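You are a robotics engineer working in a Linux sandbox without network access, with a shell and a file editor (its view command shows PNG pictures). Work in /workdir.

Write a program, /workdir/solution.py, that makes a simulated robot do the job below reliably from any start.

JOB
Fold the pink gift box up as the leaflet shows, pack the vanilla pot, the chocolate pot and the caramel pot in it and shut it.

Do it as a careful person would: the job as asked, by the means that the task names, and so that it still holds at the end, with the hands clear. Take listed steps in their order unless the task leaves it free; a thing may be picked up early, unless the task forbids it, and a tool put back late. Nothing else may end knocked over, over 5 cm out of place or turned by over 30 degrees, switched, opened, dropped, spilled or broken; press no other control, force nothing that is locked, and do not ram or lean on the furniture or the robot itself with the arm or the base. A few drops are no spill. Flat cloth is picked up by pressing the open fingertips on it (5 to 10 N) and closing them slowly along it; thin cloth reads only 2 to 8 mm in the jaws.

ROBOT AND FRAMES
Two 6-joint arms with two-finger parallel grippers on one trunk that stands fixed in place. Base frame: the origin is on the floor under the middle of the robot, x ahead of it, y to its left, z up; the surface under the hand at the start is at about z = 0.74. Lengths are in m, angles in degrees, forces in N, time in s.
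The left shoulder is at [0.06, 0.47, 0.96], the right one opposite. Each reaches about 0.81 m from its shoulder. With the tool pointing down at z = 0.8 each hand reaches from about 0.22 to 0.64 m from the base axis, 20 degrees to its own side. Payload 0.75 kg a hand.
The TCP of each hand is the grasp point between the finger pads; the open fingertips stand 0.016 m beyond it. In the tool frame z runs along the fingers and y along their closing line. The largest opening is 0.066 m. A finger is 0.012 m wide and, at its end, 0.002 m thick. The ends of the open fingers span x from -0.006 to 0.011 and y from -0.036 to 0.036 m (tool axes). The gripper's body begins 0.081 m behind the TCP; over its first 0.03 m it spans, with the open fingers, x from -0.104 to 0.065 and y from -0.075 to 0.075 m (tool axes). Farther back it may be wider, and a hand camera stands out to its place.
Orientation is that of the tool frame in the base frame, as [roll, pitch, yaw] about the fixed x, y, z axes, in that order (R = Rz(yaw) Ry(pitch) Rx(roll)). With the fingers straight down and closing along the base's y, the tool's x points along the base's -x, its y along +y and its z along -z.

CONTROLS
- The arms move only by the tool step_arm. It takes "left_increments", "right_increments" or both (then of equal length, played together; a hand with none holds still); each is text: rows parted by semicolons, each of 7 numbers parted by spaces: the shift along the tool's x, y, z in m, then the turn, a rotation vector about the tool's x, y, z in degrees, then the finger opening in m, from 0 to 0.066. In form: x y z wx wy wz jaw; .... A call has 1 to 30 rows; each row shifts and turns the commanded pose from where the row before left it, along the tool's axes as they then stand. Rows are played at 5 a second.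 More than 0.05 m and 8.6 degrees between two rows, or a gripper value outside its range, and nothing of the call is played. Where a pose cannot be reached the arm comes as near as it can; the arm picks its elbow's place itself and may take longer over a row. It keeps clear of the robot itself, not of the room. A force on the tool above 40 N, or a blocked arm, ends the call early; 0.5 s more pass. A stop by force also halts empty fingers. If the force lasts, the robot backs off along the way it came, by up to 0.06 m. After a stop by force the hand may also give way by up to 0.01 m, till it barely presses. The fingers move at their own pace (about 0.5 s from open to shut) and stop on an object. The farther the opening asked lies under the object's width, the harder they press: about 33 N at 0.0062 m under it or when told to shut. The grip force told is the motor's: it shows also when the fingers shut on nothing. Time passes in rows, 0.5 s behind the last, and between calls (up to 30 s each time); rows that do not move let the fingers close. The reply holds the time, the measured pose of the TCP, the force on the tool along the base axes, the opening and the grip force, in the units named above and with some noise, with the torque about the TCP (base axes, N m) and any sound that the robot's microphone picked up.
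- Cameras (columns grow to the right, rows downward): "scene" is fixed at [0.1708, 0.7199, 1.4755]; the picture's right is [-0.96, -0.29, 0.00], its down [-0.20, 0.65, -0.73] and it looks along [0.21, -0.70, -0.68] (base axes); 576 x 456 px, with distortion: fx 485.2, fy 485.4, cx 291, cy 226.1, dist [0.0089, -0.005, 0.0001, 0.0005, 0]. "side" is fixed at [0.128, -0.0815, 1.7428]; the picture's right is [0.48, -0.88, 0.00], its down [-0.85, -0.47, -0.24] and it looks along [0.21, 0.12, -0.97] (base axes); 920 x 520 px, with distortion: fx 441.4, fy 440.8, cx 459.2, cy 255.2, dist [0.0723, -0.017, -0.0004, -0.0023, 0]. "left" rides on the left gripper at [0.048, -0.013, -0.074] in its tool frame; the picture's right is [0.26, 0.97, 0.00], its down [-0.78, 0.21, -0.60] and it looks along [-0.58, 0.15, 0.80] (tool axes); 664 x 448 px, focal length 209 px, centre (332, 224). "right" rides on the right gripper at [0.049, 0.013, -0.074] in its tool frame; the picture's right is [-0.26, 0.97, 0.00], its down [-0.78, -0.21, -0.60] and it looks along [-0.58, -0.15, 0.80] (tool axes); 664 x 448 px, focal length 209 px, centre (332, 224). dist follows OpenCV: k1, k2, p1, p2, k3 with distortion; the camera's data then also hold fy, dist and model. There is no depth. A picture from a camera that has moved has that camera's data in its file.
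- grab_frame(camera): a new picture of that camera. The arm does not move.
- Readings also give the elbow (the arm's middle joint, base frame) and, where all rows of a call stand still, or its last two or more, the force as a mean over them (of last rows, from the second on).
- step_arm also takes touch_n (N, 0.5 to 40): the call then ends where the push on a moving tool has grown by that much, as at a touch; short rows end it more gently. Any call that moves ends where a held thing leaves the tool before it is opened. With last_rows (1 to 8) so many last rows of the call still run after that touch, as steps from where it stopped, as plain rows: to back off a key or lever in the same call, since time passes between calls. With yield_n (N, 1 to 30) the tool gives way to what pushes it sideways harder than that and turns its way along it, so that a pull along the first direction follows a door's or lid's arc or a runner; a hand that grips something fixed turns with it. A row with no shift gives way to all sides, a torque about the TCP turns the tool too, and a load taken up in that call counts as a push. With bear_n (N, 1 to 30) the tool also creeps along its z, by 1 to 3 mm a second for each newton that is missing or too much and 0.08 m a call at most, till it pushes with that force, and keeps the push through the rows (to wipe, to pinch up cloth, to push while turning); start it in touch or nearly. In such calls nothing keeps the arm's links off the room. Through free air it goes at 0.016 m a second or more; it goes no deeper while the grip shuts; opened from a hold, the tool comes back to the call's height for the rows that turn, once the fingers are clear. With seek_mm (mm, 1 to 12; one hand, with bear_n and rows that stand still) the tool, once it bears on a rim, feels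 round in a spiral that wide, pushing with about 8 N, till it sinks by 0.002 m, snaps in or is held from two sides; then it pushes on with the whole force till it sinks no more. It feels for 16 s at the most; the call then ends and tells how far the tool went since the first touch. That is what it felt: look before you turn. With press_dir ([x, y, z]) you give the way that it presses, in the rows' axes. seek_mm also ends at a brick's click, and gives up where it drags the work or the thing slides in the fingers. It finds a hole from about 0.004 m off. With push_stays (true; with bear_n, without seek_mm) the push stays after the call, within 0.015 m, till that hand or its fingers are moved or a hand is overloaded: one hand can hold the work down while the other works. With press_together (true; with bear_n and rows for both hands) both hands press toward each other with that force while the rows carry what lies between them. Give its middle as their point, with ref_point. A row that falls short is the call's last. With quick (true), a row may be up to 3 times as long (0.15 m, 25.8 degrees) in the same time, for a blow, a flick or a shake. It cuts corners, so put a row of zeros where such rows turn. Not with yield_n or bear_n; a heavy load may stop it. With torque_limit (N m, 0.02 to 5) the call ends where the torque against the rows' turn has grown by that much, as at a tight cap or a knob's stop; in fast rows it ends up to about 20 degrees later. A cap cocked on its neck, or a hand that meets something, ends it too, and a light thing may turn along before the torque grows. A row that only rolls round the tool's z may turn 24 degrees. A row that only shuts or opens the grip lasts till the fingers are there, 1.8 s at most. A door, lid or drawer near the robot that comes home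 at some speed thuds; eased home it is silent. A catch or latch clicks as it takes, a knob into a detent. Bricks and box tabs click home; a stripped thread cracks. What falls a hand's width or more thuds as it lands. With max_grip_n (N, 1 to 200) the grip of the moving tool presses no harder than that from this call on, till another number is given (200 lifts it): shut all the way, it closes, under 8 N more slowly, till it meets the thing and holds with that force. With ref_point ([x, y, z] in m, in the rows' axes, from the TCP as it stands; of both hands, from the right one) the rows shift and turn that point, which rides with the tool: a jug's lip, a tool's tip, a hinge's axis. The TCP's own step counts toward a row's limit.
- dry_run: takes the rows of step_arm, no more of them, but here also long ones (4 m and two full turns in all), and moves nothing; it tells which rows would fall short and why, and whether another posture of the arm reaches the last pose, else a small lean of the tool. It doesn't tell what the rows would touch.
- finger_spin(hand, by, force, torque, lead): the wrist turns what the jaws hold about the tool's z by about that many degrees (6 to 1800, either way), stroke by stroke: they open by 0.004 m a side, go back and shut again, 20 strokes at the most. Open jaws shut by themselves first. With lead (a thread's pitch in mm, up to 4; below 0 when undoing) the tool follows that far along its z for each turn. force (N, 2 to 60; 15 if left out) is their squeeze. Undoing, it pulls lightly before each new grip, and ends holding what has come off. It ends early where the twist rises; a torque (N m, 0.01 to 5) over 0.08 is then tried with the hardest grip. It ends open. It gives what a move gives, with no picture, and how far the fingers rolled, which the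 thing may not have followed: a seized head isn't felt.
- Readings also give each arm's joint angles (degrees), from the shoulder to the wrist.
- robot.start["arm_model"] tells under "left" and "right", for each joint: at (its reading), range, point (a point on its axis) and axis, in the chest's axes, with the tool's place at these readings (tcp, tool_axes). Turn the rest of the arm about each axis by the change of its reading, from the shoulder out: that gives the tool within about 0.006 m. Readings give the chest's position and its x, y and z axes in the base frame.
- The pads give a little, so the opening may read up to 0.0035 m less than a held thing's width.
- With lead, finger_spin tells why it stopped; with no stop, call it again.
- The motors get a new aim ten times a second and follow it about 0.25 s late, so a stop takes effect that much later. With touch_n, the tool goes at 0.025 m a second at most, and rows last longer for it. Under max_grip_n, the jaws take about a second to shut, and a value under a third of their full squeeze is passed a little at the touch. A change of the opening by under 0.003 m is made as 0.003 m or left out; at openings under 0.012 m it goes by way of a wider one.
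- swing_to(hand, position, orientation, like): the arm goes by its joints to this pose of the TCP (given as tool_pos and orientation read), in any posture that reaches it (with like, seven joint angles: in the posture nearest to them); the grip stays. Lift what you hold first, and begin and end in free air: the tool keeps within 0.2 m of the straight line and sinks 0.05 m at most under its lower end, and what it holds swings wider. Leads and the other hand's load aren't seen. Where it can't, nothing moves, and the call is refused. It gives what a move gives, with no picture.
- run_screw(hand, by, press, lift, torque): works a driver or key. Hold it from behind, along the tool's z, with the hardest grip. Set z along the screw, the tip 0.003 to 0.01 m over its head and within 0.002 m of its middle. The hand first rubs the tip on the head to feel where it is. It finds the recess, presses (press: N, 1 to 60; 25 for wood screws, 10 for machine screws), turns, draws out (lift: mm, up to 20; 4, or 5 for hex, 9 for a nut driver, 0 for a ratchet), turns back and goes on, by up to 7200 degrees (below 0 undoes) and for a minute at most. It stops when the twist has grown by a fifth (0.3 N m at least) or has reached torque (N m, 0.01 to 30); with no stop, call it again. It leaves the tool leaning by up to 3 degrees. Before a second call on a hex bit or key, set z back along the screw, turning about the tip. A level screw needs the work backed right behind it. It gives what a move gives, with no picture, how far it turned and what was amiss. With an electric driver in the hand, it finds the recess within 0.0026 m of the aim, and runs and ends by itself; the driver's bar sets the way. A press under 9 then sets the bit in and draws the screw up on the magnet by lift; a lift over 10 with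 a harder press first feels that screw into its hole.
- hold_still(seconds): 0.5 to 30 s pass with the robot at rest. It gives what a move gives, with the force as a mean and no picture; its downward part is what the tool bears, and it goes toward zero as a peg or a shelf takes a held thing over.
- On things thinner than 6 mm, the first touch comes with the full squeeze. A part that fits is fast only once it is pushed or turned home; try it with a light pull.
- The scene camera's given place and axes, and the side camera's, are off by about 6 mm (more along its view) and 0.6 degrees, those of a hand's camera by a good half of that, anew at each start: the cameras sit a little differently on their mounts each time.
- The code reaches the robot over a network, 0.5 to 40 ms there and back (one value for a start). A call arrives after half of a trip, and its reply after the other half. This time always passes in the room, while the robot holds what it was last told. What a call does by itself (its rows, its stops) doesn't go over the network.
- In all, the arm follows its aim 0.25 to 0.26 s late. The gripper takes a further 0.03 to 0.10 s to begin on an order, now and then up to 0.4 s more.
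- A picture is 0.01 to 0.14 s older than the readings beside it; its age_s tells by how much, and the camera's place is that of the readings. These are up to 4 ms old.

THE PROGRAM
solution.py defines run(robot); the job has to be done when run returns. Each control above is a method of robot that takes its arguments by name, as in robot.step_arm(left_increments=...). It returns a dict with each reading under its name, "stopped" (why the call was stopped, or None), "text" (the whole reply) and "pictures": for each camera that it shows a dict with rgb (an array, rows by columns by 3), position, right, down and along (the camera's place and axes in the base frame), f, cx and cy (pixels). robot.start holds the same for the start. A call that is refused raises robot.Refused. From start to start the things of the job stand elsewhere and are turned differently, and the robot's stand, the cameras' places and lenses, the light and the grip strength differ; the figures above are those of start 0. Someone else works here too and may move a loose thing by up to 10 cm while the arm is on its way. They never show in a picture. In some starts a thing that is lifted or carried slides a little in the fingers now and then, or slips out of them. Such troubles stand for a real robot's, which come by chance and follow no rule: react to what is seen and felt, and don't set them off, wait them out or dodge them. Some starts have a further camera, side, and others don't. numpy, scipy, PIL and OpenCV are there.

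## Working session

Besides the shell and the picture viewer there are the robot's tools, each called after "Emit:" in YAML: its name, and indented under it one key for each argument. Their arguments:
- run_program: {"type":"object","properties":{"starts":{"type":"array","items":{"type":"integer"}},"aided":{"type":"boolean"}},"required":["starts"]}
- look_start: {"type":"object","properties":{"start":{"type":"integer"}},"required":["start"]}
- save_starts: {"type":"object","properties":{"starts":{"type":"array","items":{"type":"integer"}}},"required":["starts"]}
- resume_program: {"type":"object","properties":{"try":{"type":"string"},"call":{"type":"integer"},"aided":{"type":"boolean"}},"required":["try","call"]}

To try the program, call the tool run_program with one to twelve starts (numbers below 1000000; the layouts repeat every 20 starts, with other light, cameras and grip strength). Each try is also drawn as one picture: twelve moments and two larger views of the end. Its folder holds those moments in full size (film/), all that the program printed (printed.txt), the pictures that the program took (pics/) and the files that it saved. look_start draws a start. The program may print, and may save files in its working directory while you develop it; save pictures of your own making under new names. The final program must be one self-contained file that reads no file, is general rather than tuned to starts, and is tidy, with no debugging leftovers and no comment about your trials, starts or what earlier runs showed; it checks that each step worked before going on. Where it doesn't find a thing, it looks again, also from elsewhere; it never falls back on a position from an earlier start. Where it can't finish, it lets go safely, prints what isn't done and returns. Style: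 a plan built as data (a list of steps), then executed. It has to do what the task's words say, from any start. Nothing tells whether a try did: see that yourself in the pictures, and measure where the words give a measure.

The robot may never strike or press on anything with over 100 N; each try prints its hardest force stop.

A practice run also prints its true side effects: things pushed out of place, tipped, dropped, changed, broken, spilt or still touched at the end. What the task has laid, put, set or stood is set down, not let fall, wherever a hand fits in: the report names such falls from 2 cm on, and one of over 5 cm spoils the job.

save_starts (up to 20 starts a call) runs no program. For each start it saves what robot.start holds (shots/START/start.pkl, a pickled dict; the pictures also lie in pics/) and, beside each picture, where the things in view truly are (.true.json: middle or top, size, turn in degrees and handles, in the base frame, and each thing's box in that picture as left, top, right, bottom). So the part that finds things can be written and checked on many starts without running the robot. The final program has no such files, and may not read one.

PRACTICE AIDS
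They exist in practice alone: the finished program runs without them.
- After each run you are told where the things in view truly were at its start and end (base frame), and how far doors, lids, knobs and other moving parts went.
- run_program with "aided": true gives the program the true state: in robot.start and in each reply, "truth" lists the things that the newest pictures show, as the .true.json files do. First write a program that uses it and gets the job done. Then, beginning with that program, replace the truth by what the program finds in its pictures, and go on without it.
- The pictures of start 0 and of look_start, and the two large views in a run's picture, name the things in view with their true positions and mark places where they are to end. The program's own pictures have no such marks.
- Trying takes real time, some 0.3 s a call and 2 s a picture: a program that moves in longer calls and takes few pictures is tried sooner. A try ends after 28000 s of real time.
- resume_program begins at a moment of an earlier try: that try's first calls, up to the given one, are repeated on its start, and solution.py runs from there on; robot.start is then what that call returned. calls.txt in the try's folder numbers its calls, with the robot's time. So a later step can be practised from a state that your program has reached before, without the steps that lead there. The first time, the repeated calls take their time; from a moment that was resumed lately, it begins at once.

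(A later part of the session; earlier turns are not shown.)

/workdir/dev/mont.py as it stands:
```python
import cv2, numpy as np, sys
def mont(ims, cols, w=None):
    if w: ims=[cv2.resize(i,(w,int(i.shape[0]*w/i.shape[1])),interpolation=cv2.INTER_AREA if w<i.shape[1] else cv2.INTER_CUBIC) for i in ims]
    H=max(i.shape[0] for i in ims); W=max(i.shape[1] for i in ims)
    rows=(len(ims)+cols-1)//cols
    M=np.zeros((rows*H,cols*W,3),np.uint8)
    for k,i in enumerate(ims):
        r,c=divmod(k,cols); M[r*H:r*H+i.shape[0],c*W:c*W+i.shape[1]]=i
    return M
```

Emit:
run_program:
  starts: [20,21]

```text
start 20: the program ran to its end; ended at 945 s after 441 calls; force stops 0; side effects: none; picture: runs/095_start20/film.png
truly, at the start (base frame, m): pink gift box middle [0.31, 0.139, 0.741], turned -91.0 degrees; vanilla pot middle [0.292, -0.182, 0.771], turned -89.0 degrees; pink gift box inside top [0.314, 0.139, 0.742], turned -91.0 degrees; chocolate pot middle [0.379, -0.161, 0.771], turned -77.0 degrees; caramel pot middle [0.467, -0.141, 0.771], turned -65.0 degrees; pot board middle [0.379, -0.161, 0.745], turned -77.0 degrees; pink gift box right inner wall middle [0.306, -0.055, 0.741], turned to -0.0 degrees (shut 90.0, open 0.0); pink gift box right wall top middle [0.307, -0.026, 0.741], turned to -0.0 degrees (shut 90.0, open 0.0); pink gift box right outer wall middle [0.307, 0.005, 0.741], turned to -0.0 degrees (shut 90.0, open 0.0); pink gift box back wall middle [0.389, 0.137, 0.741], turned to -0.0 degrees (shut 90.0, open 0.0); pink gift box right back ear middle [0.385, 0.012, 0.741], turned to 0.0 degrees (shut 90.0, open 0.0); pink gift box front wall middle [0.231, 0.14, 0.741], turned to 0.0 degrees (shut 90.0, open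 0.0); pink gift box right front ear middle [0.23, 0.015, 0.741], turned to -0.0 degrees (shut 90.0, open 0.0); pink gift box lid middle [0.467, 0.136, 0.741], turned to -0.0 degrees (shut 90.0, open 0.0); pink gift box left outer wall middle [0.312, 0.273, 0.741], turned to -0.0 degrees (shut 90.0, open 0.0); pink gift box right lid wing middle [0.466, 0.018, 0.741], turned to 0.0 degrees (shut 90.0, open 0.0)
truly, at the end (base frame, m): pink gift box middle [0.335, 0.071, 0.741], turned -91.0 degrees; vanilla pot middle [0.338, 0.127, 0.763], turned -89.0 degrees; chocolate pot middle [0.339, 0.069, 0.763], turned -76.0 degrees; caramel pot middle [0.337, 0.011, 0.763], turned -64.0 degrees; pink gift box right wall top middle [0.334, -0.033, 0.797], turned to 86.7 degrees (shut 90.0, open 0.0); pot board middle [0.379, -0.161, 0.745], turned -77.0 degrees; pink gift box right outer wall middle [0.334, -0.035, 0.769], turned to 89.5 degrees (shut 90.0, open 0.0); pink gift box right lid wing middle [0.334, -0.027, 0.774], turned to 88.9 degrees (shut 90.0, open 0.0); pink gift box right front ear middle [0.305, -0.032, 0.768], turned to 89.4 degrees (shut 90.0, open 0.0); pink gift box right inner wall middle [0.334, -0.03, 0.77], turned to 92.5 degrees (shut 90.0, open 0.0); pink gift box right back ear middle [0.362, -0.033, 0.767], turned to 89.5 degrees (shut 90.0, open 0.0); pink gift box left wall top middle [0.336, 0.175, 0.797], turned to 94.7 degrees (shut 90.0, open 0.0); pink gift box lid middle [0.335, 0.071, 0.795], turned to 91.0 degrees (shut 90.0, open 0.0); pink gift box left outer wall middle [0.337, 0.177, 0.769], turned to 89.5 degrees (shut 90.0, open 0.0); pink gift box left front ear middle [0.307, 0.175, 0.768], turned to 89.4 degrees (shut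 90.0, open 0.0); pink gift box left lid wing middle [0.336, 0.169, 0.774], turned to 88.9 degrees (shut 90.0, open 0.0)
truly, parts that move: pink gift box right inner wall turns from 90 (shut) to 0 (open) degrees: -0 at the start, -0 to 130.9 on the way, 92.5 at the end; pink gift box right wall top turns from 90 (shut) to 0 (open) degrees: -0 at the start, -1.9 to 88.8 on the way, 86.7 at the end; pink gift box right outer wall turns from 90 (shut) to 0 (open) degrees: -0 at the start, -0.2 to 90.5 on the way, 89.5 at the end; pink gift box back wall turns from 90 (shut) to 0 (open) degrees: -0 at the start, -0 to 146 on the way, 91.3 at the end; pink gift box right back ear turns from 90 (shut) to 0 (open) degrees: 0 at the start, -1.3 to 152.9 on the way, 89.5 at the end; pink gift box front wall turns from 90 (shut) to 0 (open) degrees: 0 at the start, 0 to 148 on the way, 89.1 at the end; pink gift box right front ear turns from 90 (shut) to 0 (open) degrees: -0 at the start, -24.4 to 150 on the way, 89.4 at the end; pink gift box lid turns from 90 (shut) to 0 (open) degrees: -0 at the start, -71.1 to 91 on the way, 91 at the end
Done: find the blank
Done: find the pots
Done: slide the blank between the hands
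  start the front wall: not folded far enough: front
Done: start the front wall
Done: raise the front wall
Done: start the left wing
Done: start the left end
Done: start the right end
Done: lift the back wall
Done: raise the back wall
Done: fold in the left back ear
Done: fold in the left front ear
Done: fold in the right back ear
Done: fold in the right front ear
Done: stand the front wall upright
Done: raise the right end wall
Done: lock the right end wall
Done: raise the left end wall
Done: lock the left end wall
Done: slide the box to the pots
Done: pack the vanilla pot
Done: pack the chocolate pot
Done: pack the caramel pot
Done: fold the lid's wings
Done: fold the tuck flap
Done: put the wings inside the end walls
Done: put the tuck flap inside the front wall
Done: press the lid shut

start 21: the program ran to its end; ended at 985 s after 444 calls; force stops 0; side effects: none; picture: runs/095_start21/film.png
truly, at the start (base frame, m): pink gift box middle [0.329, 0.145, 0.741], turned -103.0 degrees; vanilla pot middle [0.313, -0.228, 0.771], turned -73.0 degrees; pink gift box inside top [0.333, 0.144, 0.742], turned -103.0 degrees; chocolate pot middle [0.392, -0.185, 0.771], turned -61.0 degrees; caramel pot middle [0.471, -0.142, 0.771], turned -49.0 degrees; pot board middle [0.392, -0.185, 0.745], turned -61.0 degrees; pink gift box front wall middle [0.253, 0.162, 0.741], turned to 0.0 degrees (shut 90.0, open 0.0); pink gift box back wall middle [0.407, 0.128, 0.741], turned to -0.0 degrees (shut 90.0, open 0.0); pink gift box left outer wall middle [0.359, 0.276, 0.741], turned to -0.0 degrees (shut 90.0, open 0.0); pink gift box right outer wall middle [0.3, 0.014, 0.741], turned to -0.0 degrees (shut 90.0, open 0.0); pink gift box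 left front ear middle [0.282, 0.284, 0.741], turned to -0.0 degrees (shut 90.0, open 0.0); pink gift box right front ear middle [0.226, 0.039, 0.741], turned to -0.0 degrees (shut 90.0, open 0.0); pink gift box left back ear middle [0.433, 0.25, 0.741], turned to 0.0 degrees (shut 90.0, open 0.0); pink gift box right back ear middle [0.377, 0.005, 0.741], turned to 0.0 degrees (shut 90.0, open 0.0); pink gift box left wall top middle [0.366, 0.305, 0.741], turned to -0.0 degrees (shut 90.0, open 0.0); pink gift box right wall top middle [0.293, -0.015, 0.741], turned to -0.0 degrees (shut 90.0, open 0.0)
truly, at the end (base frame, m): pink gift box middle [0.338, 0.072, 0.741], turned -91.0 degrees; vanilla pot middle [0.342, 0.131, 0.763], turned -73.0 degrees; chocolate pot middle [0.343, 0.074, 0.763], turned -58.0 degrees; caramel pot middle [0.34, 0.015, 0.763], turned -48.0 degrees; pink gift box right wall top middle [0.336, -0.032, 0.797], turned to 94.4 degrees (shut 90.0, open 0.0); pink gift box right outer wall middle [0.336, -0.034, 0.769], turned to 89.5 degrees (shut 90.0, open 0.0); pink gift box right lid wing middle [0.335, -0.026, 0.774], turned to 88.9 degrees (shut 90.0, open 0.0); pink gift box right inner wall middle [0.336, -0.029, 0.769], turned to 84.8 degrees (shut 90.0, open 0.0); pot board middle [0.392, -0.185, 0.745], turned -61.0 degrees; pink gift box right back ear middle [0.364, -0.032, 0.767], turned to 89.5 degrees (shut 90.0, open 0.0); pink gift box left wall top middle [0.34, 0.176, 0.797], turned to 94.1 degrees (shut 90.0, open 0.0); pink gift box left outer wall middle [0.34, 0.178, 0.769], turned to 89.5 degrees (shut 90.0, open 0.0); pink gift box left front ear middle [0.31, 0.176, 0.768], turned to 89.4 degrees (shut 90.0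, open 0.0); pink gift box lid middle [0.338, 0.072, 0.795], turned to 91.0 degrees (shut 90.0, open 0.0); pink gift box left lid wing middle [0.339, 0.17, 0.774], turned to 88.9 degrees (shut 90.0, open 0.0); pink gift box left inner wall middle [0.34, 0.173, 0.769], turned to 85.2 degrees (shut 90.0, open 0.0)
truly, parts that move: pink gift box front wall turns from 90 (shut) to 0 (open) degrees: 0 at the start, 0 to 146.7 on the way, 89.1 at the end; pink gift box back wall turns from 90 (shut) to 0 (open) degrees: -0 at the start, -0.1 to 145.1 on the way, 91.4 at the end; pink gift box left outer wall turns from 90 (shut) to 0 (open) degrees: -0 at the start, -0.2 to 90.5 on the way, 89.5 at the end; pink gift box right outer wall turns from 90 (shut) to 0 (open) degrees: -0 at the start, -0.2 to 90.5 on the way, 89.5 at the end; pink gift box left front ear turns from 90 (shut) to 0 (open) degrees: -0 at the start, -20.9 to 149.6 on the way, 89.4 at the end; pink gift box right front ear turns from 90 (shut) to 0 (open) degrees: -0 at the start, -20.9 to 148.4 on the way, 89.4 at the end; pink gift box left back ear turns from 90 (shut) to 0 (open) degrees: 0 at the start, -9.5 to 145.8 on the way, 89.5 at the end; pink gift box right back ear turns from 90 (shut) to 0 (open) degrees: 0 at the start, -1.3 to 149.8 on the way, 89.5 at the end
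Done: find the blank
Done: find the pots
Done: slide the blank between the hands
Done: start the front wall
Done: raise the front wall
Done: start the left wing
Done: start the left end
Done: start the right end
Done: lift the back wall
Done: raise the back wall
Done: fold in the left back ear
Done: fold in the left front ear
Done: fold in the right back ear
Done: fold in the right front ear
Done: stand the front wall upright
Done: raise the right end wall
Done: lock the right end wall
Done: raise the left end wall
Done: lock the left end wall
Done: slide the box to the pots
Done: pack the vanilla pot
Done: pack the chocolate pot
Done: pack the caramel pot
Done: fold the lid's wings
Done: fold the tuck flap
Done: put the wings inside the end walls
  put the tuck flap inside the front wall: something is in the right hand's way
Done: put the tuck flap inside the front wall
Done: press the lid shut
```

View /workdir/runs/095_start21/film.png

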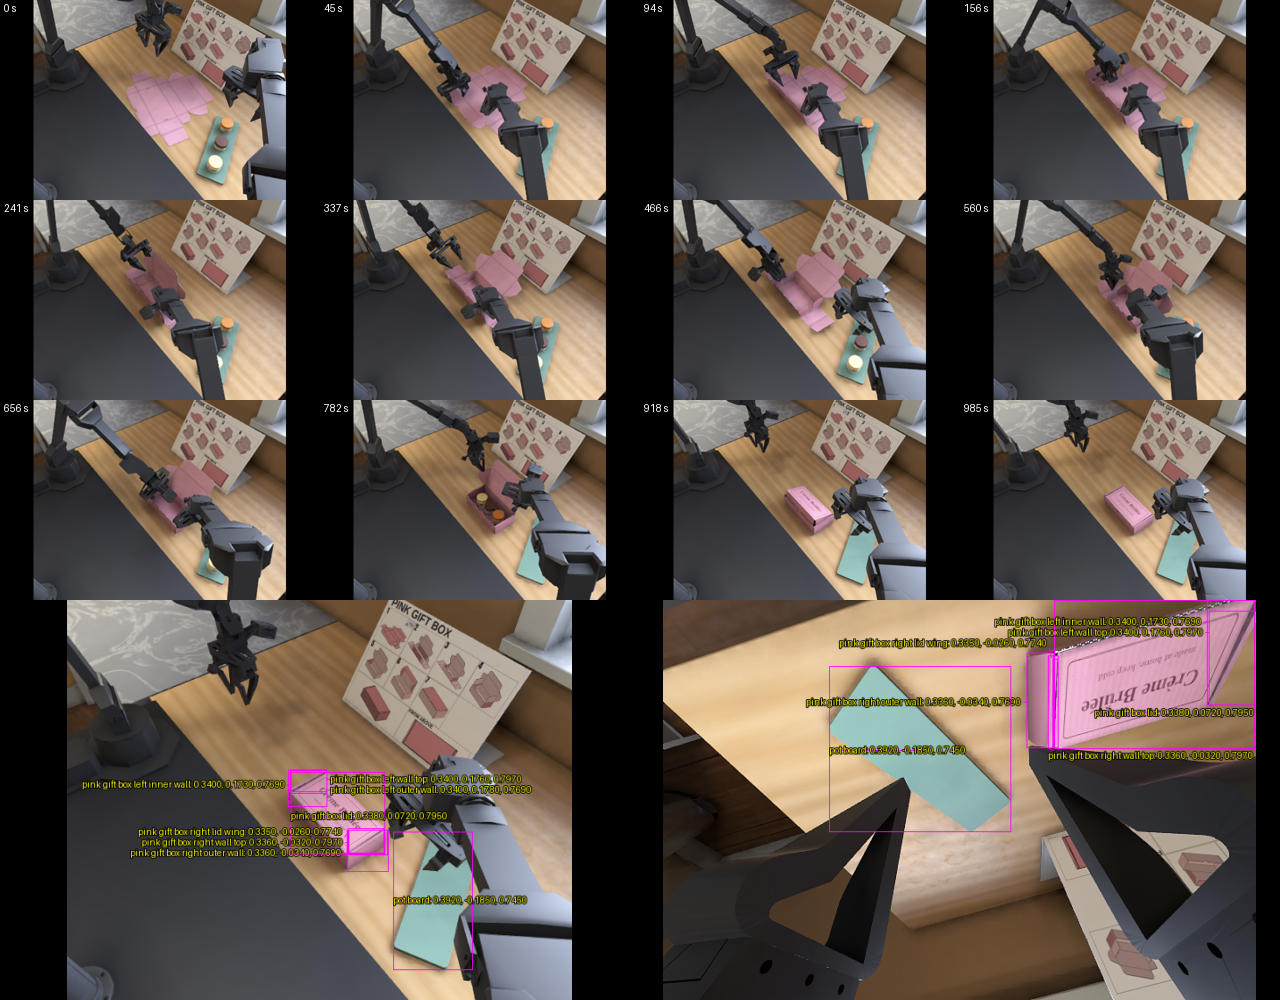

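```bash
cd /workdir; ls runs/095_start21 runs/095_start21/film; ls runs/095_start21/pics | tail -5; du -sh runs; df -h . | tail -1
```

```text
runs/095_start21:
calls.txt
film
film.png
pics
printed.txt
solution.py

runs/095_start21/film:
00_0s.png
01_45s.png
02_94s.png
03_156s.png
04_241s.png
05_337s.png
06_466s.png
07_560s.png
08_656s.png
09_782s.png
10_918s.png
11_985s.png
486_left.png
487_right.json
487_right.png
488_scene.json
488_scene.png
2.8G	runs
/dev/vda        252G  4.7G   77G   6% /
```

```bash
cd /workdir; python3 - <<'E'
import cv2,glob,sys,numpy as np
sys.path.insert(0,'dev')
from mont import mont
ims=[]
for r in ('095_start20','095_start21'):
    fs=sorted(glob.glob(f'runs/{r}/pics/*.png'))[-3:]
    for f in fs:
        i=cv2.imread(f)
        if 'scene' in f: i=cv2.resize(i[170:330,230:470],None,fx=2.8,fy=2.8,interpolation=cv2.INTER_CUBIC)
        else: i=cv2.rotate(i,cv2.ROTATE_180)
        ims.append(i)
cv2.imwrite('dev/t.png',mont(ims,3,520))
E
```

```text
(no output)
```

View /workdir/dev/t.png

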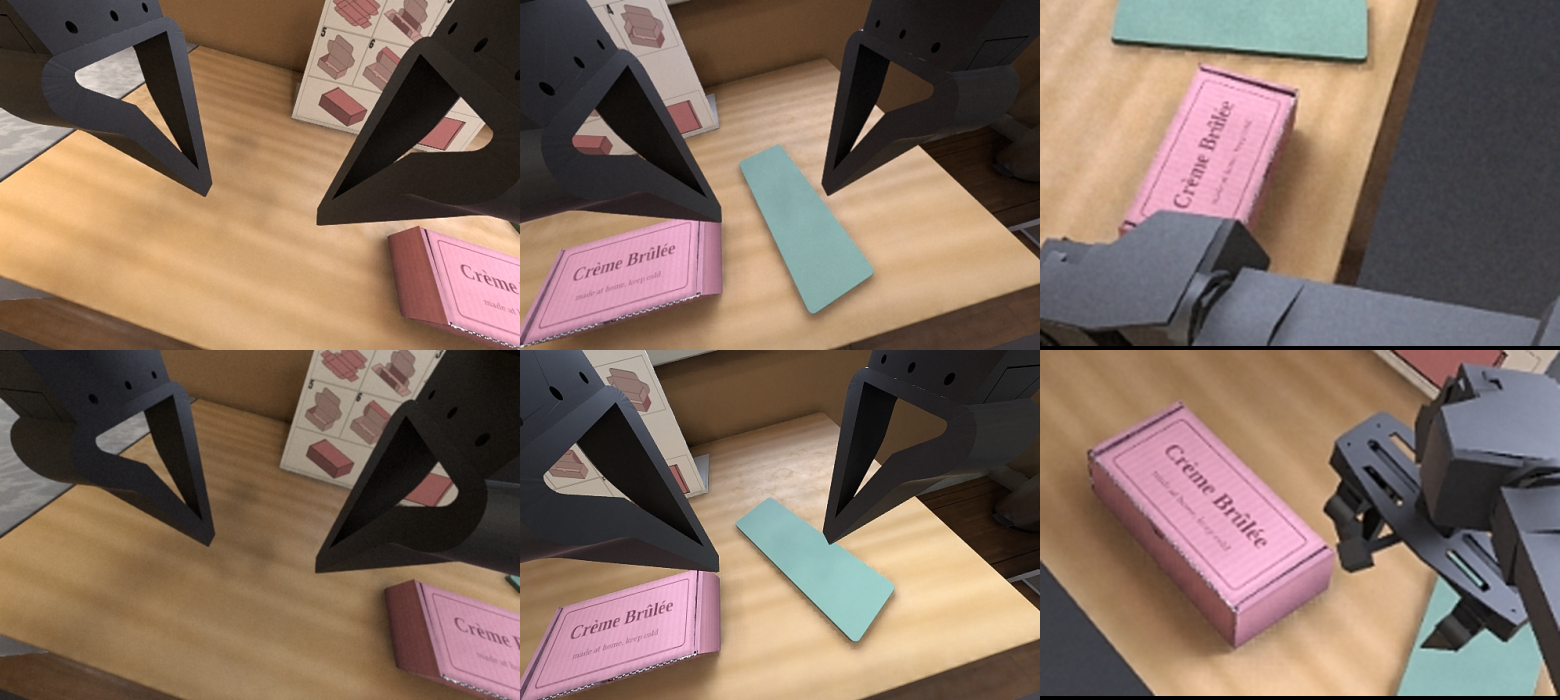

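```bash
cd /workdir; cp solution.py dev/built_095.py; cp dev/stub.py solution.py; cat solution.py
```

```text
import sys; sys.path.insert(0,'/workdir/dev')
import lab
def run(robot): lab.main(robot)
```

Emit:
run_program:
  starts: [22,23,24,25,26,27,28,29,30,31,32,33]
  aided: true

```text
start 22: the program ran to its end; ended at 835 s after 412 calls; force stops 1, the hardest at 40 N; side effects: gift pot was dropped, not set down; chocolate pot was let fall 5 cm into its place; picture: runs/096_start22/film.png
truly, at the start (base frame, m): pink gift box middle [0.315, 0.155, 0.741], turned -105.0 degrees; vanilla pot middle [0.318, -0.211, 0.771], turned -72.0 degrees; pink gift box inside top [0.318, 0.153, 0.742], turned -105.0 degrees; chocolate pot middle [0.396, -0.167, 0.771], turned -60.0 degrees; caramel pot middle [0.474, -0.122, 0.771], turned -48.0 degrees; pink gift box back wall middle [0.391, 0.134, 0.741], turned to -0.0 degrees (shut 90.0, open 0.0); pink gift box front wall middle [0.239, 0.175, 0.741], turned to 0.0 degrees (shut 90.0, open 0.0); pot board middle [0.396, -0.167, 0.745], turned -60.0 degrees; pink gift box right outer wall middle [0.279, 0.025, 0.741], turned to -0.0 degrees (shut 90.0, open 0.0); pink gift box right back ear middle [0.356, 0.013, 0.741], turned to 0.0 degrees (shut 90.0, open 0.0); pink gift box right front ear middle [0.207, 0.054, 0.741], turned to -0.0 degrees (shut 90.0, open 0.0); pink gift box lid middle [0.466, 0.113, 0.741], turned to -0.0 degrees (shut 90.0, open 0.0); pink gift box left outer wall middle [0.35, 0.284, 0.741], turned to -0.0 degrees (shut 90.0, open 0.0); pink gift box right inner wall middle [0.264, -0.033, 0.741], turned to -0.0 degrees (shut 90.0, open 0.0); pink gift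 box left back ear middle [0.422, 0.255, 0.741], turned to 0.0 degrees (shut 90.0, open 0.0); pink gift box right wall top middle [0.272, -0.004, 0.741], turned to -0.0 degrees (shut 90.0, open 0.0)
truly, at the end (base frame, m): pink gift box middle [0.35, 0.069, 0.741], turned -94.0 degrees; vanilla pot middle [0.356, 0.128, 0.763], turned -77.0 degrees; pink gift box inside top [0.354, 0.069, 0.742], turned -94.0 degrees; chocolate pot middle [0.292, -0.189, 0.774], turned -60.0 degrees; caramel pot middle [0.474, -0.122, 0.771], turned -48.0 degrees; pink gift box right lid wing middle [0.426, -0.055, 0.836], turned to 0.1 degrees (shut 90.0, open 0.0); pink gift box right wall top middle [0.342, -0.035, 0.797], turned to 88.1 degrees (shut 90.0, open 0.0); pink gift box right outer wall middle [0.342, -0.037, 0.769], turned to 89.5 degrees (shut 90.0, open 0.0); pink gift box right front ear middle [0.313, -0.032, 0.768], turned to 89.4 degrees (shut 90.0, open 0.0); pink gift box right inner wall middle [0.342, -0.032, 0.77], turned to 91.1 degrees (shut 90.0, open 0.0); pot board middle [0.396, -0.167, 0.745], turned -60.0 degrees; pink gift box left wall top middle [0.357, 0.172, 0.797], turned to 86.0 degrees (shut 90.0, open 0.0); pink gift box left lid wing middle [0.438, 0.18, 0.84], turned to 16.2 degrees (shut 90.0, open 0.0); pink gift box left front ear middle [0.328, 0.174, 0.768], turned to 89.4 degrees (shut 90.0, open 0.0); pink gift box lid middle [0.433, 0.063, 0.835], turned to -39.6 degrees (shut 90.0, open 0.0); pink gift box left outer wall middle [0.357, 0.175, 0.769], turned to 89.5 degrees (shut 90.0, open 0.0)
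truly, parts that move: pink gift box back wall turns from 90 (shut) to 0 (open) degrees: -0 at the start, -0.1 to 144.9 on the way, 89.3 at the end; pink gift box front wall turns from 90 (shut) to 0 (open) degrees: 0 at the start, 0 to 147.7 on the way, 89.4 at the end; pink gift box right outer wall turns from 90 (shut) to 0 (open) degrees: -0 at the start, -1 to 90.5 on the way, 89.5 at the end; pink gift box right back ear turns from 90 (shut) to 0 (open) degrees: 0 at the start, -1.2 to 150.5 on the way, 89.4 at the end; pink gift box right front ear turns from 90 (shut) to 0 (open) degrees: -0 at the start, -23.5 to 152.7 on the way, 89.4 at the end; pink gift box lid turns from 90 (shut) to 0 (open) degrees: -0 at the start, -67.8 to 6.7 on the way, -39.6 at the end; pink gift box left outer wall turns from 90 (shut) to 0 (open) degrees: -0 at the start, -0.2 to 90.5 on the way, 89.5 at the end; pink gift box right inner wall turns from 90 (shut) to 0 (open) degrees: -0 at the start, -0 to 131.3 on the way, 91.1 at the end
  start the front wall: stopped in row 1 (left hand): the force on the tool passed its limit at 40 N (the readings are from after the stop); the commanded pose is now the measured one
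  pack the chocolate pot: stopped in row 6 (right hand): the held thing left the tool; the commanded pose is now the measured one
  pack the chocolate pot: the chocolate pot is not in sight
  pack the chocolate pot: the chocolate pot is not in sight
  pack the chocolate pot: the chocolate pot is not in sight

start 23: the program ran to its end; ended at 987 s after 471 calls; force stops 0; side effects: none; picture: runs/096_start23/film.png
truly, at the start (base frame, m): pink gift box middle [0.342, 0.164, 0.741], turned -115.0 degrees; vanilla pot middle [0.323, -0.186, 0.771], turned -88.0 degrees; pink gift box inside top [0.345, 0.163, 0.742], turned -115.0 degrees; chocolate pot middle [0.41, -0.164, 0.771], turned -76.0 degrees; caramel pot middle [0.498, -0.142, 0.771], turned -64.0 degrees; pot board middle [0.41, -0.164, 0.745], turned -76.0 degrees; pink gift box right inner wall middle [0.26, -0.012, 0.741], turned to -0.0 degrees (shut 90.0, open 0.0); pink gift box right back ear middle [0.359, 0.018, 0.741], turned to 0.0 degrees (shut 90.0, open 0.0); pink gift box right wall top middle [0.273, 0.015, 0.741], turned to -0.0 degrees (shut 90.0, open 0.0); pink gift box right lid wing middle [0.435, -0.009, 0.741], turned to 0.0 degrees (shut 90.0, open 0.0); pink gift box right outer wall middle [0.285, 0.043, 0.741], turned to -0.0 degrees (shut 90.0, open 0.0); pink gift box right front ear middle [0.219, 0.083, 0.741], turned to -0.0 degrees (shut 90.0, open 0.0); pink gift box front wall middle [0.27, 0.198, 0.741], turned to 0.0 degrees (shut 90.0, open 0.0); pink gift box back wall middle [0.413, 0.131, 0.741], turned to -0.0 degrees (shut 90.0, open 0.0); pink gift box lid middle [0.484, 0.098, 0.741], turned to -0.0 degrees (shut 90.0, open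 0.0); pink gift box tuck flap middle [0.552, 0.067, 0.741], turned to -0.0 degrees (shut 90.0, open 0.0)
truly, at the end (base frame, m): pink gift box middle [0.334, 0.066, 0.741], turned -89.0 degrees; vanilla pot middle [0.335, 0.127, 0.763], turned -85.0 degrees; chocolate pot middle [0.336, 0.067, 0.763], turned -76.0 degrees; caramel pot middle [0.334, 0.009, 0.763], turned -61.0 degrees; pink gift box right wall top middle [0.335, -0.038, 0.797], turned to 94.9 degrees (shut 90.0, open 0.0); pink gift box right outer wall middle [0.335, -0.04, 0.769], turned to 89.5 degrees (shut 90.0, open 0.0); pink gift box right lid wing middle [0.335, -0.032, 0.774], turned to 88.9 degrees (shut 90.0, open 0.0); pink gift box right front ear middle [0.306, -0.038, 0.768], turned to 89.4 degrees (shut 90.0, open 0.0); pink gift box right inner wall middle [0.335, -0.035, 0.769], turned to 84.4 degrees (shut 90.0, open 0.0); pink gift box right back ear middle [0.363, -0.037, 0.767], turned to 89.5 degrees (shut 90.0, open 0.0); pot board middle [0.41, -0.164, 0.745], turned -76.0 degrees; pink gift box left wall top middle [0.332, 0.17, 0.797], turned to 94.6 degrees (shut 90.0, open 0.0); pink gift box lid middle [0.334, 0.066, 0.795], turned to 91.5 degrees (shut 90.0, open 0.0); pink gift box left outer wall middle [0.332, 0.172, 0.769], turned to 89.5 degrees (shut 90.0, open 0.0); pink gift box left front ear middle [0.303, 0.169, 0.768], turned to 89.5 degrees (shut 90.0, open 0.0); pink gift box left lid wing middle [0.332, 0.164, 0.774], turned to 88.9 degrees (shut 90.0, open 0.0)
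truly, parts that move: pink gift box right inner wall turns from 90 (shut) to 0 (open) degrees: -0 at the start, -0 to 136.8 on the way, 84.4 at the end; pink gift box right back ear turns from 90 (shut) to 0 (open) degrees: 0 at the start, -1.3 to 148.7 on the way, 89.5 at the end; pink gift box right wall top turns from 90 (shut) to 0 (open) degrees: -0 at the start, -2.4 to 96.7 on the way, 94.9 at the end; pink gift box right lid wing turns from 90 (shut) to 0 (open) degrees: 0 at the start, -1.4 to 115 on the way, 88.9 at the end; pink gift box right outer wall turns from 90 (shut) to 0 (open) degrees: -0 at the start, -0.2 to 90.5 on the way, 89.5 at the end; pink gift box right front ear turns from 90 (shut) to 0 (open) degrees: -0 at the start, -27.7 to 153.7 on the way, 89.4 at the end; pink gift box front wall turns from 90 (shut) to 0 (open) degrees: 0 at the start, 0 to 149.4 on the way, 89.2 at the end; pink gift box back wall turns from 90 (shut) to 0 (open) degrees: -0 at the start, -0 to 146.2 on the way, 90.9 at the end
  pack the vanilla pot: something is in the right hand's way

start 24: the program ran to its end; ended at 913 s after 423 calls; force stops 0; side effects: none; picture: runs/096_start24/film.png
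truly, at the start (base frame, m): pink gift box middle [0.351, 0.177, 0.741], turned -87.0 degrees; vanilla pot middle [0.343, -0.139, 0.771], turned -116.0 degrees; pink gift box inside top [0.355, 0.177, 0.742], turned -87.0 degrees; chocolate pot middle [0.43, -0.16, 0.771], turned -104.0 degrees; caramel pot middle [0.517, -0.182, 0.771], turned -92.0 degrees; pot board middle [0.43, -0.16, 0.745], turned -104.0 degrees; pink gift box right inner wall middle [0.362, -0.017, 0.741], turned to -0.0 degrees (shut 90.0, open 0.0); pink gift box right wall top middle [0.36, 0.013, 0.741], turned to -0.0 degrees (shut 90.0, open 0.0); pink gift box right outer wall middle [0.358, 0.043, 0.741], turned to -0.0 degrees (shut 90.0, open 0.0); pink gift box right front ear middle [0.281, 0.047, 0.741], turned to -0.0 degrees (shut 90.0, open 0.0); pink gift box front wall middle [0.272, 0.172, 0.741], turned to 0.0 degrees (shut 90.0, open 0.0); pink gift box back wall middle [0.43, 0.181, 0.741], turned to -0.0 degrees (shut 90.0, open 0.0); pink gift box right back ear middle [0.435, 0.056, 0.741], turned to 0.0 degrees (shut 90.0, open 0.0); pink gift box left front ear middle [0.266, 0.298, 0.741], turned to -0.0 degrees (shut 90.0, open 0.0); pink gift box left outer wall middle [0.343, 0.311, 0.741], turned to -0.0 degrees (shut 90.0, open 0.0); pink gift box lid middle [0.507, 0.186, 0.741], turned to -0.0 degrees (shut 90.0, open 0.0)
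truly, at the end (base frame, m): pink gift box middle [0.344, 0.063, 0.741], turned -93.0 degrees; vanilla pot middle [0.35, 0.124, 0.763], turned -115.0 degrees; chocolate pot middle [0.347, 0.066, 0.763], turned -102.0 degrees; caramel pot middle [0.346, 0.008, 0.763], turned -91.0 degrees; pink gift box right wall top middle [0.338, -0.041, 0.797], turned to 94.6 degrees (shut 90.0, open 0.0); pink gift box right outer wall middle [0.338, -0.043, 0.769], turned to 89.5 degrees (shut 90.0, open 0.0); pink gift box right lid wing middle [0.338, -0.035, 0.774], turned to 88.9 degrees (shut 90.0, open 0.0); pink gift box right front ear middle [0.309, -0.039, 0.768], turned to 89.4 degrees (shut 90.0, open 0.0); pink gift box right inner wall middle [0.338, -0.038, 0.769], turned to 84.6 degrees (shut 90.0, open 0.0); pink gift box right back ear middle [0.366, -0.042, 0.767], turned to 89.5 degrees (shut 90.0, open 0.0); pot board middle [0.43, -0.16, 0.745], turned -104.0 degrees; pink gift box left wall top middle [0.35, 0.167, 0.797], turned to 87.7 degrees (shut 90.0, open 0.0); pink gift box lid middle [0.344, 0.063, 0.795], turned to 91.0 degrees (shut 90.0, open 0.0); pink gift box left front ear middle [0.321, 0.168, 0.768], turned to 89.4 degrees (shut 90.0, open 0.0); pink gift box left outer wall middle [0.35, 0.169, 0.769], turned to 89.5 degrees (shut 90.0, open 0.0); pink gift box left inner wall middle [0.35, 0.164, 0.77], turned to 91.5 degrees (shut 90.0, open 0.0)
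truly, parts that move: pink gift box right inner wall turns from 90 (shut) to 0 (open) degrees: -0 at the start, -0 to 140 on the way, 84.6 at the end; pink gift box right wall top turns from 90 (shut) to 0 (open) degrees: -0 at the start, -0.7 to 96.7 on the way, 94.6 at the end; pink gift box right outer wall turns from 90 (shut) to 0 (open) degrees: -0 at the start, -0.2 to 90.5 on the way, 89.5 at the end; pink gift box right front ear turns from 90 (shut) to 0 (open) degrees: -0 at the start, -24.3 to 150 on the way, 89.4 at the end; pink gift box front wall turns from 90 (shut) to 0 (open) degrees: 0 at the start, 0 to 147.9 on the way, 89.1 at the end; pink gift box back wall turns from 90 (shut) to 0 (open) degrees: -0 at the start, -0 to 146.9 on the way, 91.4 at the end; pink gift box right back ear turns from 90 (shut) to 0 (open) degrees: 0 at the start, -1.3 to 149.3 on the way, 89.5 at the end; pink gift box left front ear turns from 90 (shut) to 0 (open) degrees: -0 at the start, -24.3 to 145.5 on the way, 89.4 at the end

start 25: the program ran to its end; ended at 924 s after 429 calls; force stops 0; side effects: none; picture: runs/096_start25/film.png
truly, at the start (base frame, m): pink gift box middle [0.341, 0.149, 0.741], turned -95.0 degrees; vanilla pot middle [0.316, -0.184, 0.771], turned -101.0 degrees; pink gift box inside top [0.345, 0.149, 0.742], turned -95.0 degrees; chocolate pot middle [0.406, -0.182, 0.771], turned -89.0 degrees; caramel pot middle [0.496, -0.18, 0.771], turned -77.0 degrees; pot board middle [0.406, -0.182, 0.745], turned -89.0 degrees; pink gift box right inner wall middle [0.323, -0.044, 0.741], turned to -0.0 degrees (shut 90.0, open 0.0); pink gift box right front ear middle [0.252, 0.032, 0.741], turned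 to -0.0 degrees (shut 90.0, open 0.0); pink gift box front wall middle [0.263, 0.157, 0.741], turned to 0.0 degrees (shut 90.0, open 0.0); pink gift box right outer wall middle [0.328, 0.016, 0.741], turned to -0.0 degrees (shut 90.0, open 0.0); pink gift box right wall top middle [0.325, -0.014, 0.741], turned to -0.0 degrees (shut 90.0, open 0.0); pink gift box right back ear middle [0.406, 0.017, 0.741], turned to 0.0 degrees (shut 90.0, open 0.0); pink gift box back wall middle [0.42, 0.142, 0.741], turned to -0.0 degrees (shut 90.0, open 0.0); pink gift box left front ear middle [0.276, 0.282, 0.741], turned to -0.0 degrees (shut 90.0, open 0.0); pink gift box right lid wing middle [0.487, 0.017, 0.741], turned to 0.0 degrees (shut 90.0, open 0.0); pink gift box left outer wall middle [0.354, 0.283, 0.741], turned to -0.0 degrees (shut 90.0, open 0.0)
truly, at the end (base frame, m): pink gift box middle [0.336, 0.069, 0.741], turned -90.0 degrees; vanilla pot middle [0.338, 0.129, 0.763], turned -99.0 degrees; pink gift box inside top [0.34, 0.069, 0.742], turned -90.0 degrees; chocolate pot middle [0.336, 0.07, 0.763], turned -86.0 degrees; caramel pot middle [0.338, 0.013, 0.763], turned -74.0 degrees; pink gift box right wall top middle [0.336, -0.034, 0.797], turned to 94.3 degrees (shut 90.0, open 0.0); pink gift box right outer wall middle [0.336, -0.037, 0.769], turned to 89.5 degrees (shut 90.0, open 0.0); pink gift box right lid wing middle [0.336, -0.029, 0.774], turned to 88.9 degrees (shut 90.0, open 0.0); pink gift box right front ear middle [0.307, -0.034, 0.768], turned to 89.4 degrees (shut 90.0, open 0.0); pink gift box right inner wall middle [0.336, -0.032, 0.769], turned to 84.9 degrees (shut 90.0, open 0.0); pink gift box right back ear middle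 [0.365, -0.034, 0.767], turned to 89.5 degrees (shut 90.0, open 0.0); pot board middle [0.406, -0.182, 0.745], turned -89.0 degrees; pink gift box left wall top middle [0.336, 0.173, 0.797], turned to 93.9 degrees (shut 90.0, open 0.0); pink gift box lid middle [0.337, 0.069, 0.795], turned to 91.5 degrees (shut 90.0, open 0.0); pink gift box left outer wall middle [0.336, 0.175, 0.769], turned to 89.5 degrees (shut 90.0, open 0.0); pink gift box left front ear middle [0.307, 0.173, 0.768], turned to 89.4 degrees (shut 90.0, open 0.0)
truly, parts that move: pink gift box right inner wall turns from 90 (shut) to 0 (open) degrees: -0 at the start, -0 to 137.7 on the way, 84.9 at the end; pink gift box right front ear turns from 90 (shut) to 0 (open) degrees: -0 at the start, -24.1 to 152.2 on the way, 89.4 at the end; pink gift box front wall turns from 90 (shut) to 0 (open) degrees: 0 at the start, 0 to 147.9 on the way, 89.2 at the end; pink gift box right outer wall turns from 90 (shut) to 0 (open) degrees: -0 at the start, -0.2 to 90.5 on the way, 89.5 at the end; pink gift box right wall top turns from 90 (shut) to 0 (open) degrees: -0 at the start, -1.3 to 96.7 on the way, 94.3 at the end; pink gift box right back ear turns from 90 (shut) to 0 (open) degrees: 0 at the start, -1.3 to 147.8 on the way, 89.5 at the end; pink gift box back wall turns from 90 (shut) to 0 (open) degrees: -0 at the start, -0.1 to 145.3 on the way, 90.9 at the end; pink gift box left front ear turns from 90 (shut) to 0 (open) degrees: -0 at the start, -24.1 to 148.8 on the way, 89.4 at the end
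  start the left wing: not folded far enough: left wing

start 26: the program ran to its end; ended at 991 s after 467 calls; force stops 0; side effects: none; picture: runs/096_start26/film.png
truly, at the start (base frame, m): pink gift box middle [0.35, 0.162, 0.741], turned -108.0 degrees; vanilla pot middle [0.341, -0.185, 0.771], turned -87.0 degrees; pink gift box inside top [0.354, 0.161, 0.742], turned -108.0 degrees; chocolate pot middle [0.428, -0.161, 0.771], turned -75.0 degrees; caramel pot middle [0.515, -0.138, 0.771], turned -63.0 degrees; pot board middle [0.428, -0.161, 0.745], turned -75.0 degrees; pink gift box right front ear middle [0.237, 0.067, 0.741], turned to -0.0 degrees (shut 90.0, open 0.0); pink gift box right inner wall middle [0.289, -0.022, 0.741], turned to -0.0 degrees (shut 90.0, open 0.0); pink gift box right outer wall middle [0.308, 0.035, 0.741], turned to -0.0 degrees (shut 90.0, open 0.0); pink gift box front wall middle [0.276, 0.187, 0.741], turned to 0.0 degrees (shut 90.0, open 0.0); pink gift box right wall top middle [0.299, 0.006, 0.741], turned to -0.0 degrees (shut 90.0, open 0.0); pink gift box right back ear middle [0.384, 0.019, 0.741], turned to 0.0 degrees (shut 90.0, open 0.0); pink gift box right lid wing middle [0.463, 0.0, 0.741], turned to 0.0 degrees (shut 90.0, open 0.0); pink gift box back wall middle [0.425, 0.138, 0.741], turned to -0.0 degrees (shut 90.0, open 0.0); pink gift box left front ear middle [0.316, 0.306, 0.741], turned to -0.0 degrees (shut 90.0, open 0.0); pink gift box left outer wall middle [0.392, 0.29, 0.741], turned to -0.0 degrees (shut 90.0, open 0.0)
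truly, at the end (base frame, m): pink gift box middle [0.322, 0.066, 0.741], turned -93.0 degrees; vanilla pot middle [0.328, 0.126, 0.763], turned -85.0 degrees; pink gift box inside top [0.326, 0.066, 0.742], turned -93.0 degrees; chocolate pot middle [0.325, 0.069, 0.763], turned -73.0 degrees; caramel pot middle [0.322, 0.008, 0.763], turned -62.0 degrees; pink gift box right wall top middle [0.316, -0.038, 0.797], turned to 94.8 degrees (shut 90.0, open 0.0); pink gift box right outer wall middle [0.316, -0.04, 0.769], turned to 89.5 degrees (shut 90.0, open 0.0); pink gift box right lid wing middle [0.316, -0.032, 0.774], turned to 88.9 degrees (shut 90.0, open 0.0); pink gift box right inner wall middle [0.317, -0.035, 0.769], turned to 84.5 degrees (shut 90.0, open 0.0); pink gift box right back ear middle [0.345, -0.039, 0.767], turned to 89.5 degrees (shut 90.0, open 0.0); pink gift box right front ear middle [0.287, -0.036, 0.768], turned to 89.5 degrees (shut 90.0, open 0.0); pot board middle [0.428, -0.161, 0.745], turned -75.0 degrees; pink gift box left wall top middle [0.327, 0.17, 0.797], turned to 87.0 degrees (shut 90.0, open 0.0); pink gift box lid middle [0.321, 0.066, 0.795], turned to 91.1 degrees (shut 90.0, open 0.0); pink gift box left outer wall middle [0.327, 0.172, 0.769], turned to 89.5 degrees (shut 90.0, open 0.0); pink gift box left front ear middle [0.298, 0.171, 0.768], turned to 89.4 degrees (shut 90.0, open 0.0)
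truly, parts that move: pink gift box right front ear turns from 90 (shut) to 0 (open) degrees: -0 at the start, -27.7 to 153.4 on the way, 89.5 at the end; pink gift box right inner wall turns from 90 (shut) to 0 (open) degrees: -0 at the start, -0 to 131.2 on the way, 84.5 at the end; pink gift box right outer wall turns from 90 (shut) to 0 (open) degrees: -0 at the start, -0.2 to 90.5 on the way, 89.5 at the end; pink gift box front wall turns from 90 (shut) to 0 (open) degrees: 0 at the start, 0 to 149.7 on the way, 89.1 at the end; pink gift box right wall top turns from 90 (shut) to 0 (open) degrees: -0 at the start, -1.1 to 97.4 on the way, 94.8 at the end; pink gift box right back ear turns from 90 (shut) to 0 (open) degrees: 0 at the start, -1.3 to 149.7 on the way, 89.5 at the end; pink gift box right lid wing turns from 90 (shut) to 0 (open) degrees: 0 at the start, -0.1 to 115.9 on the way, 88.9 at the end; pink gift box back wall turns from 90 (shut) to 0 (open) degrees: -0 at the start, -0.1 to 145.3 on the way, 91.3 at the end
  start the left wing: not folded far enough: left wing
  put the tuck flap inside the front wall: something is in the right hand's way

start 27: the program ran to its end; ended at 1030 s after 492 calls; force stops 0; side effects: none; picture: runs/096_start27/film.png
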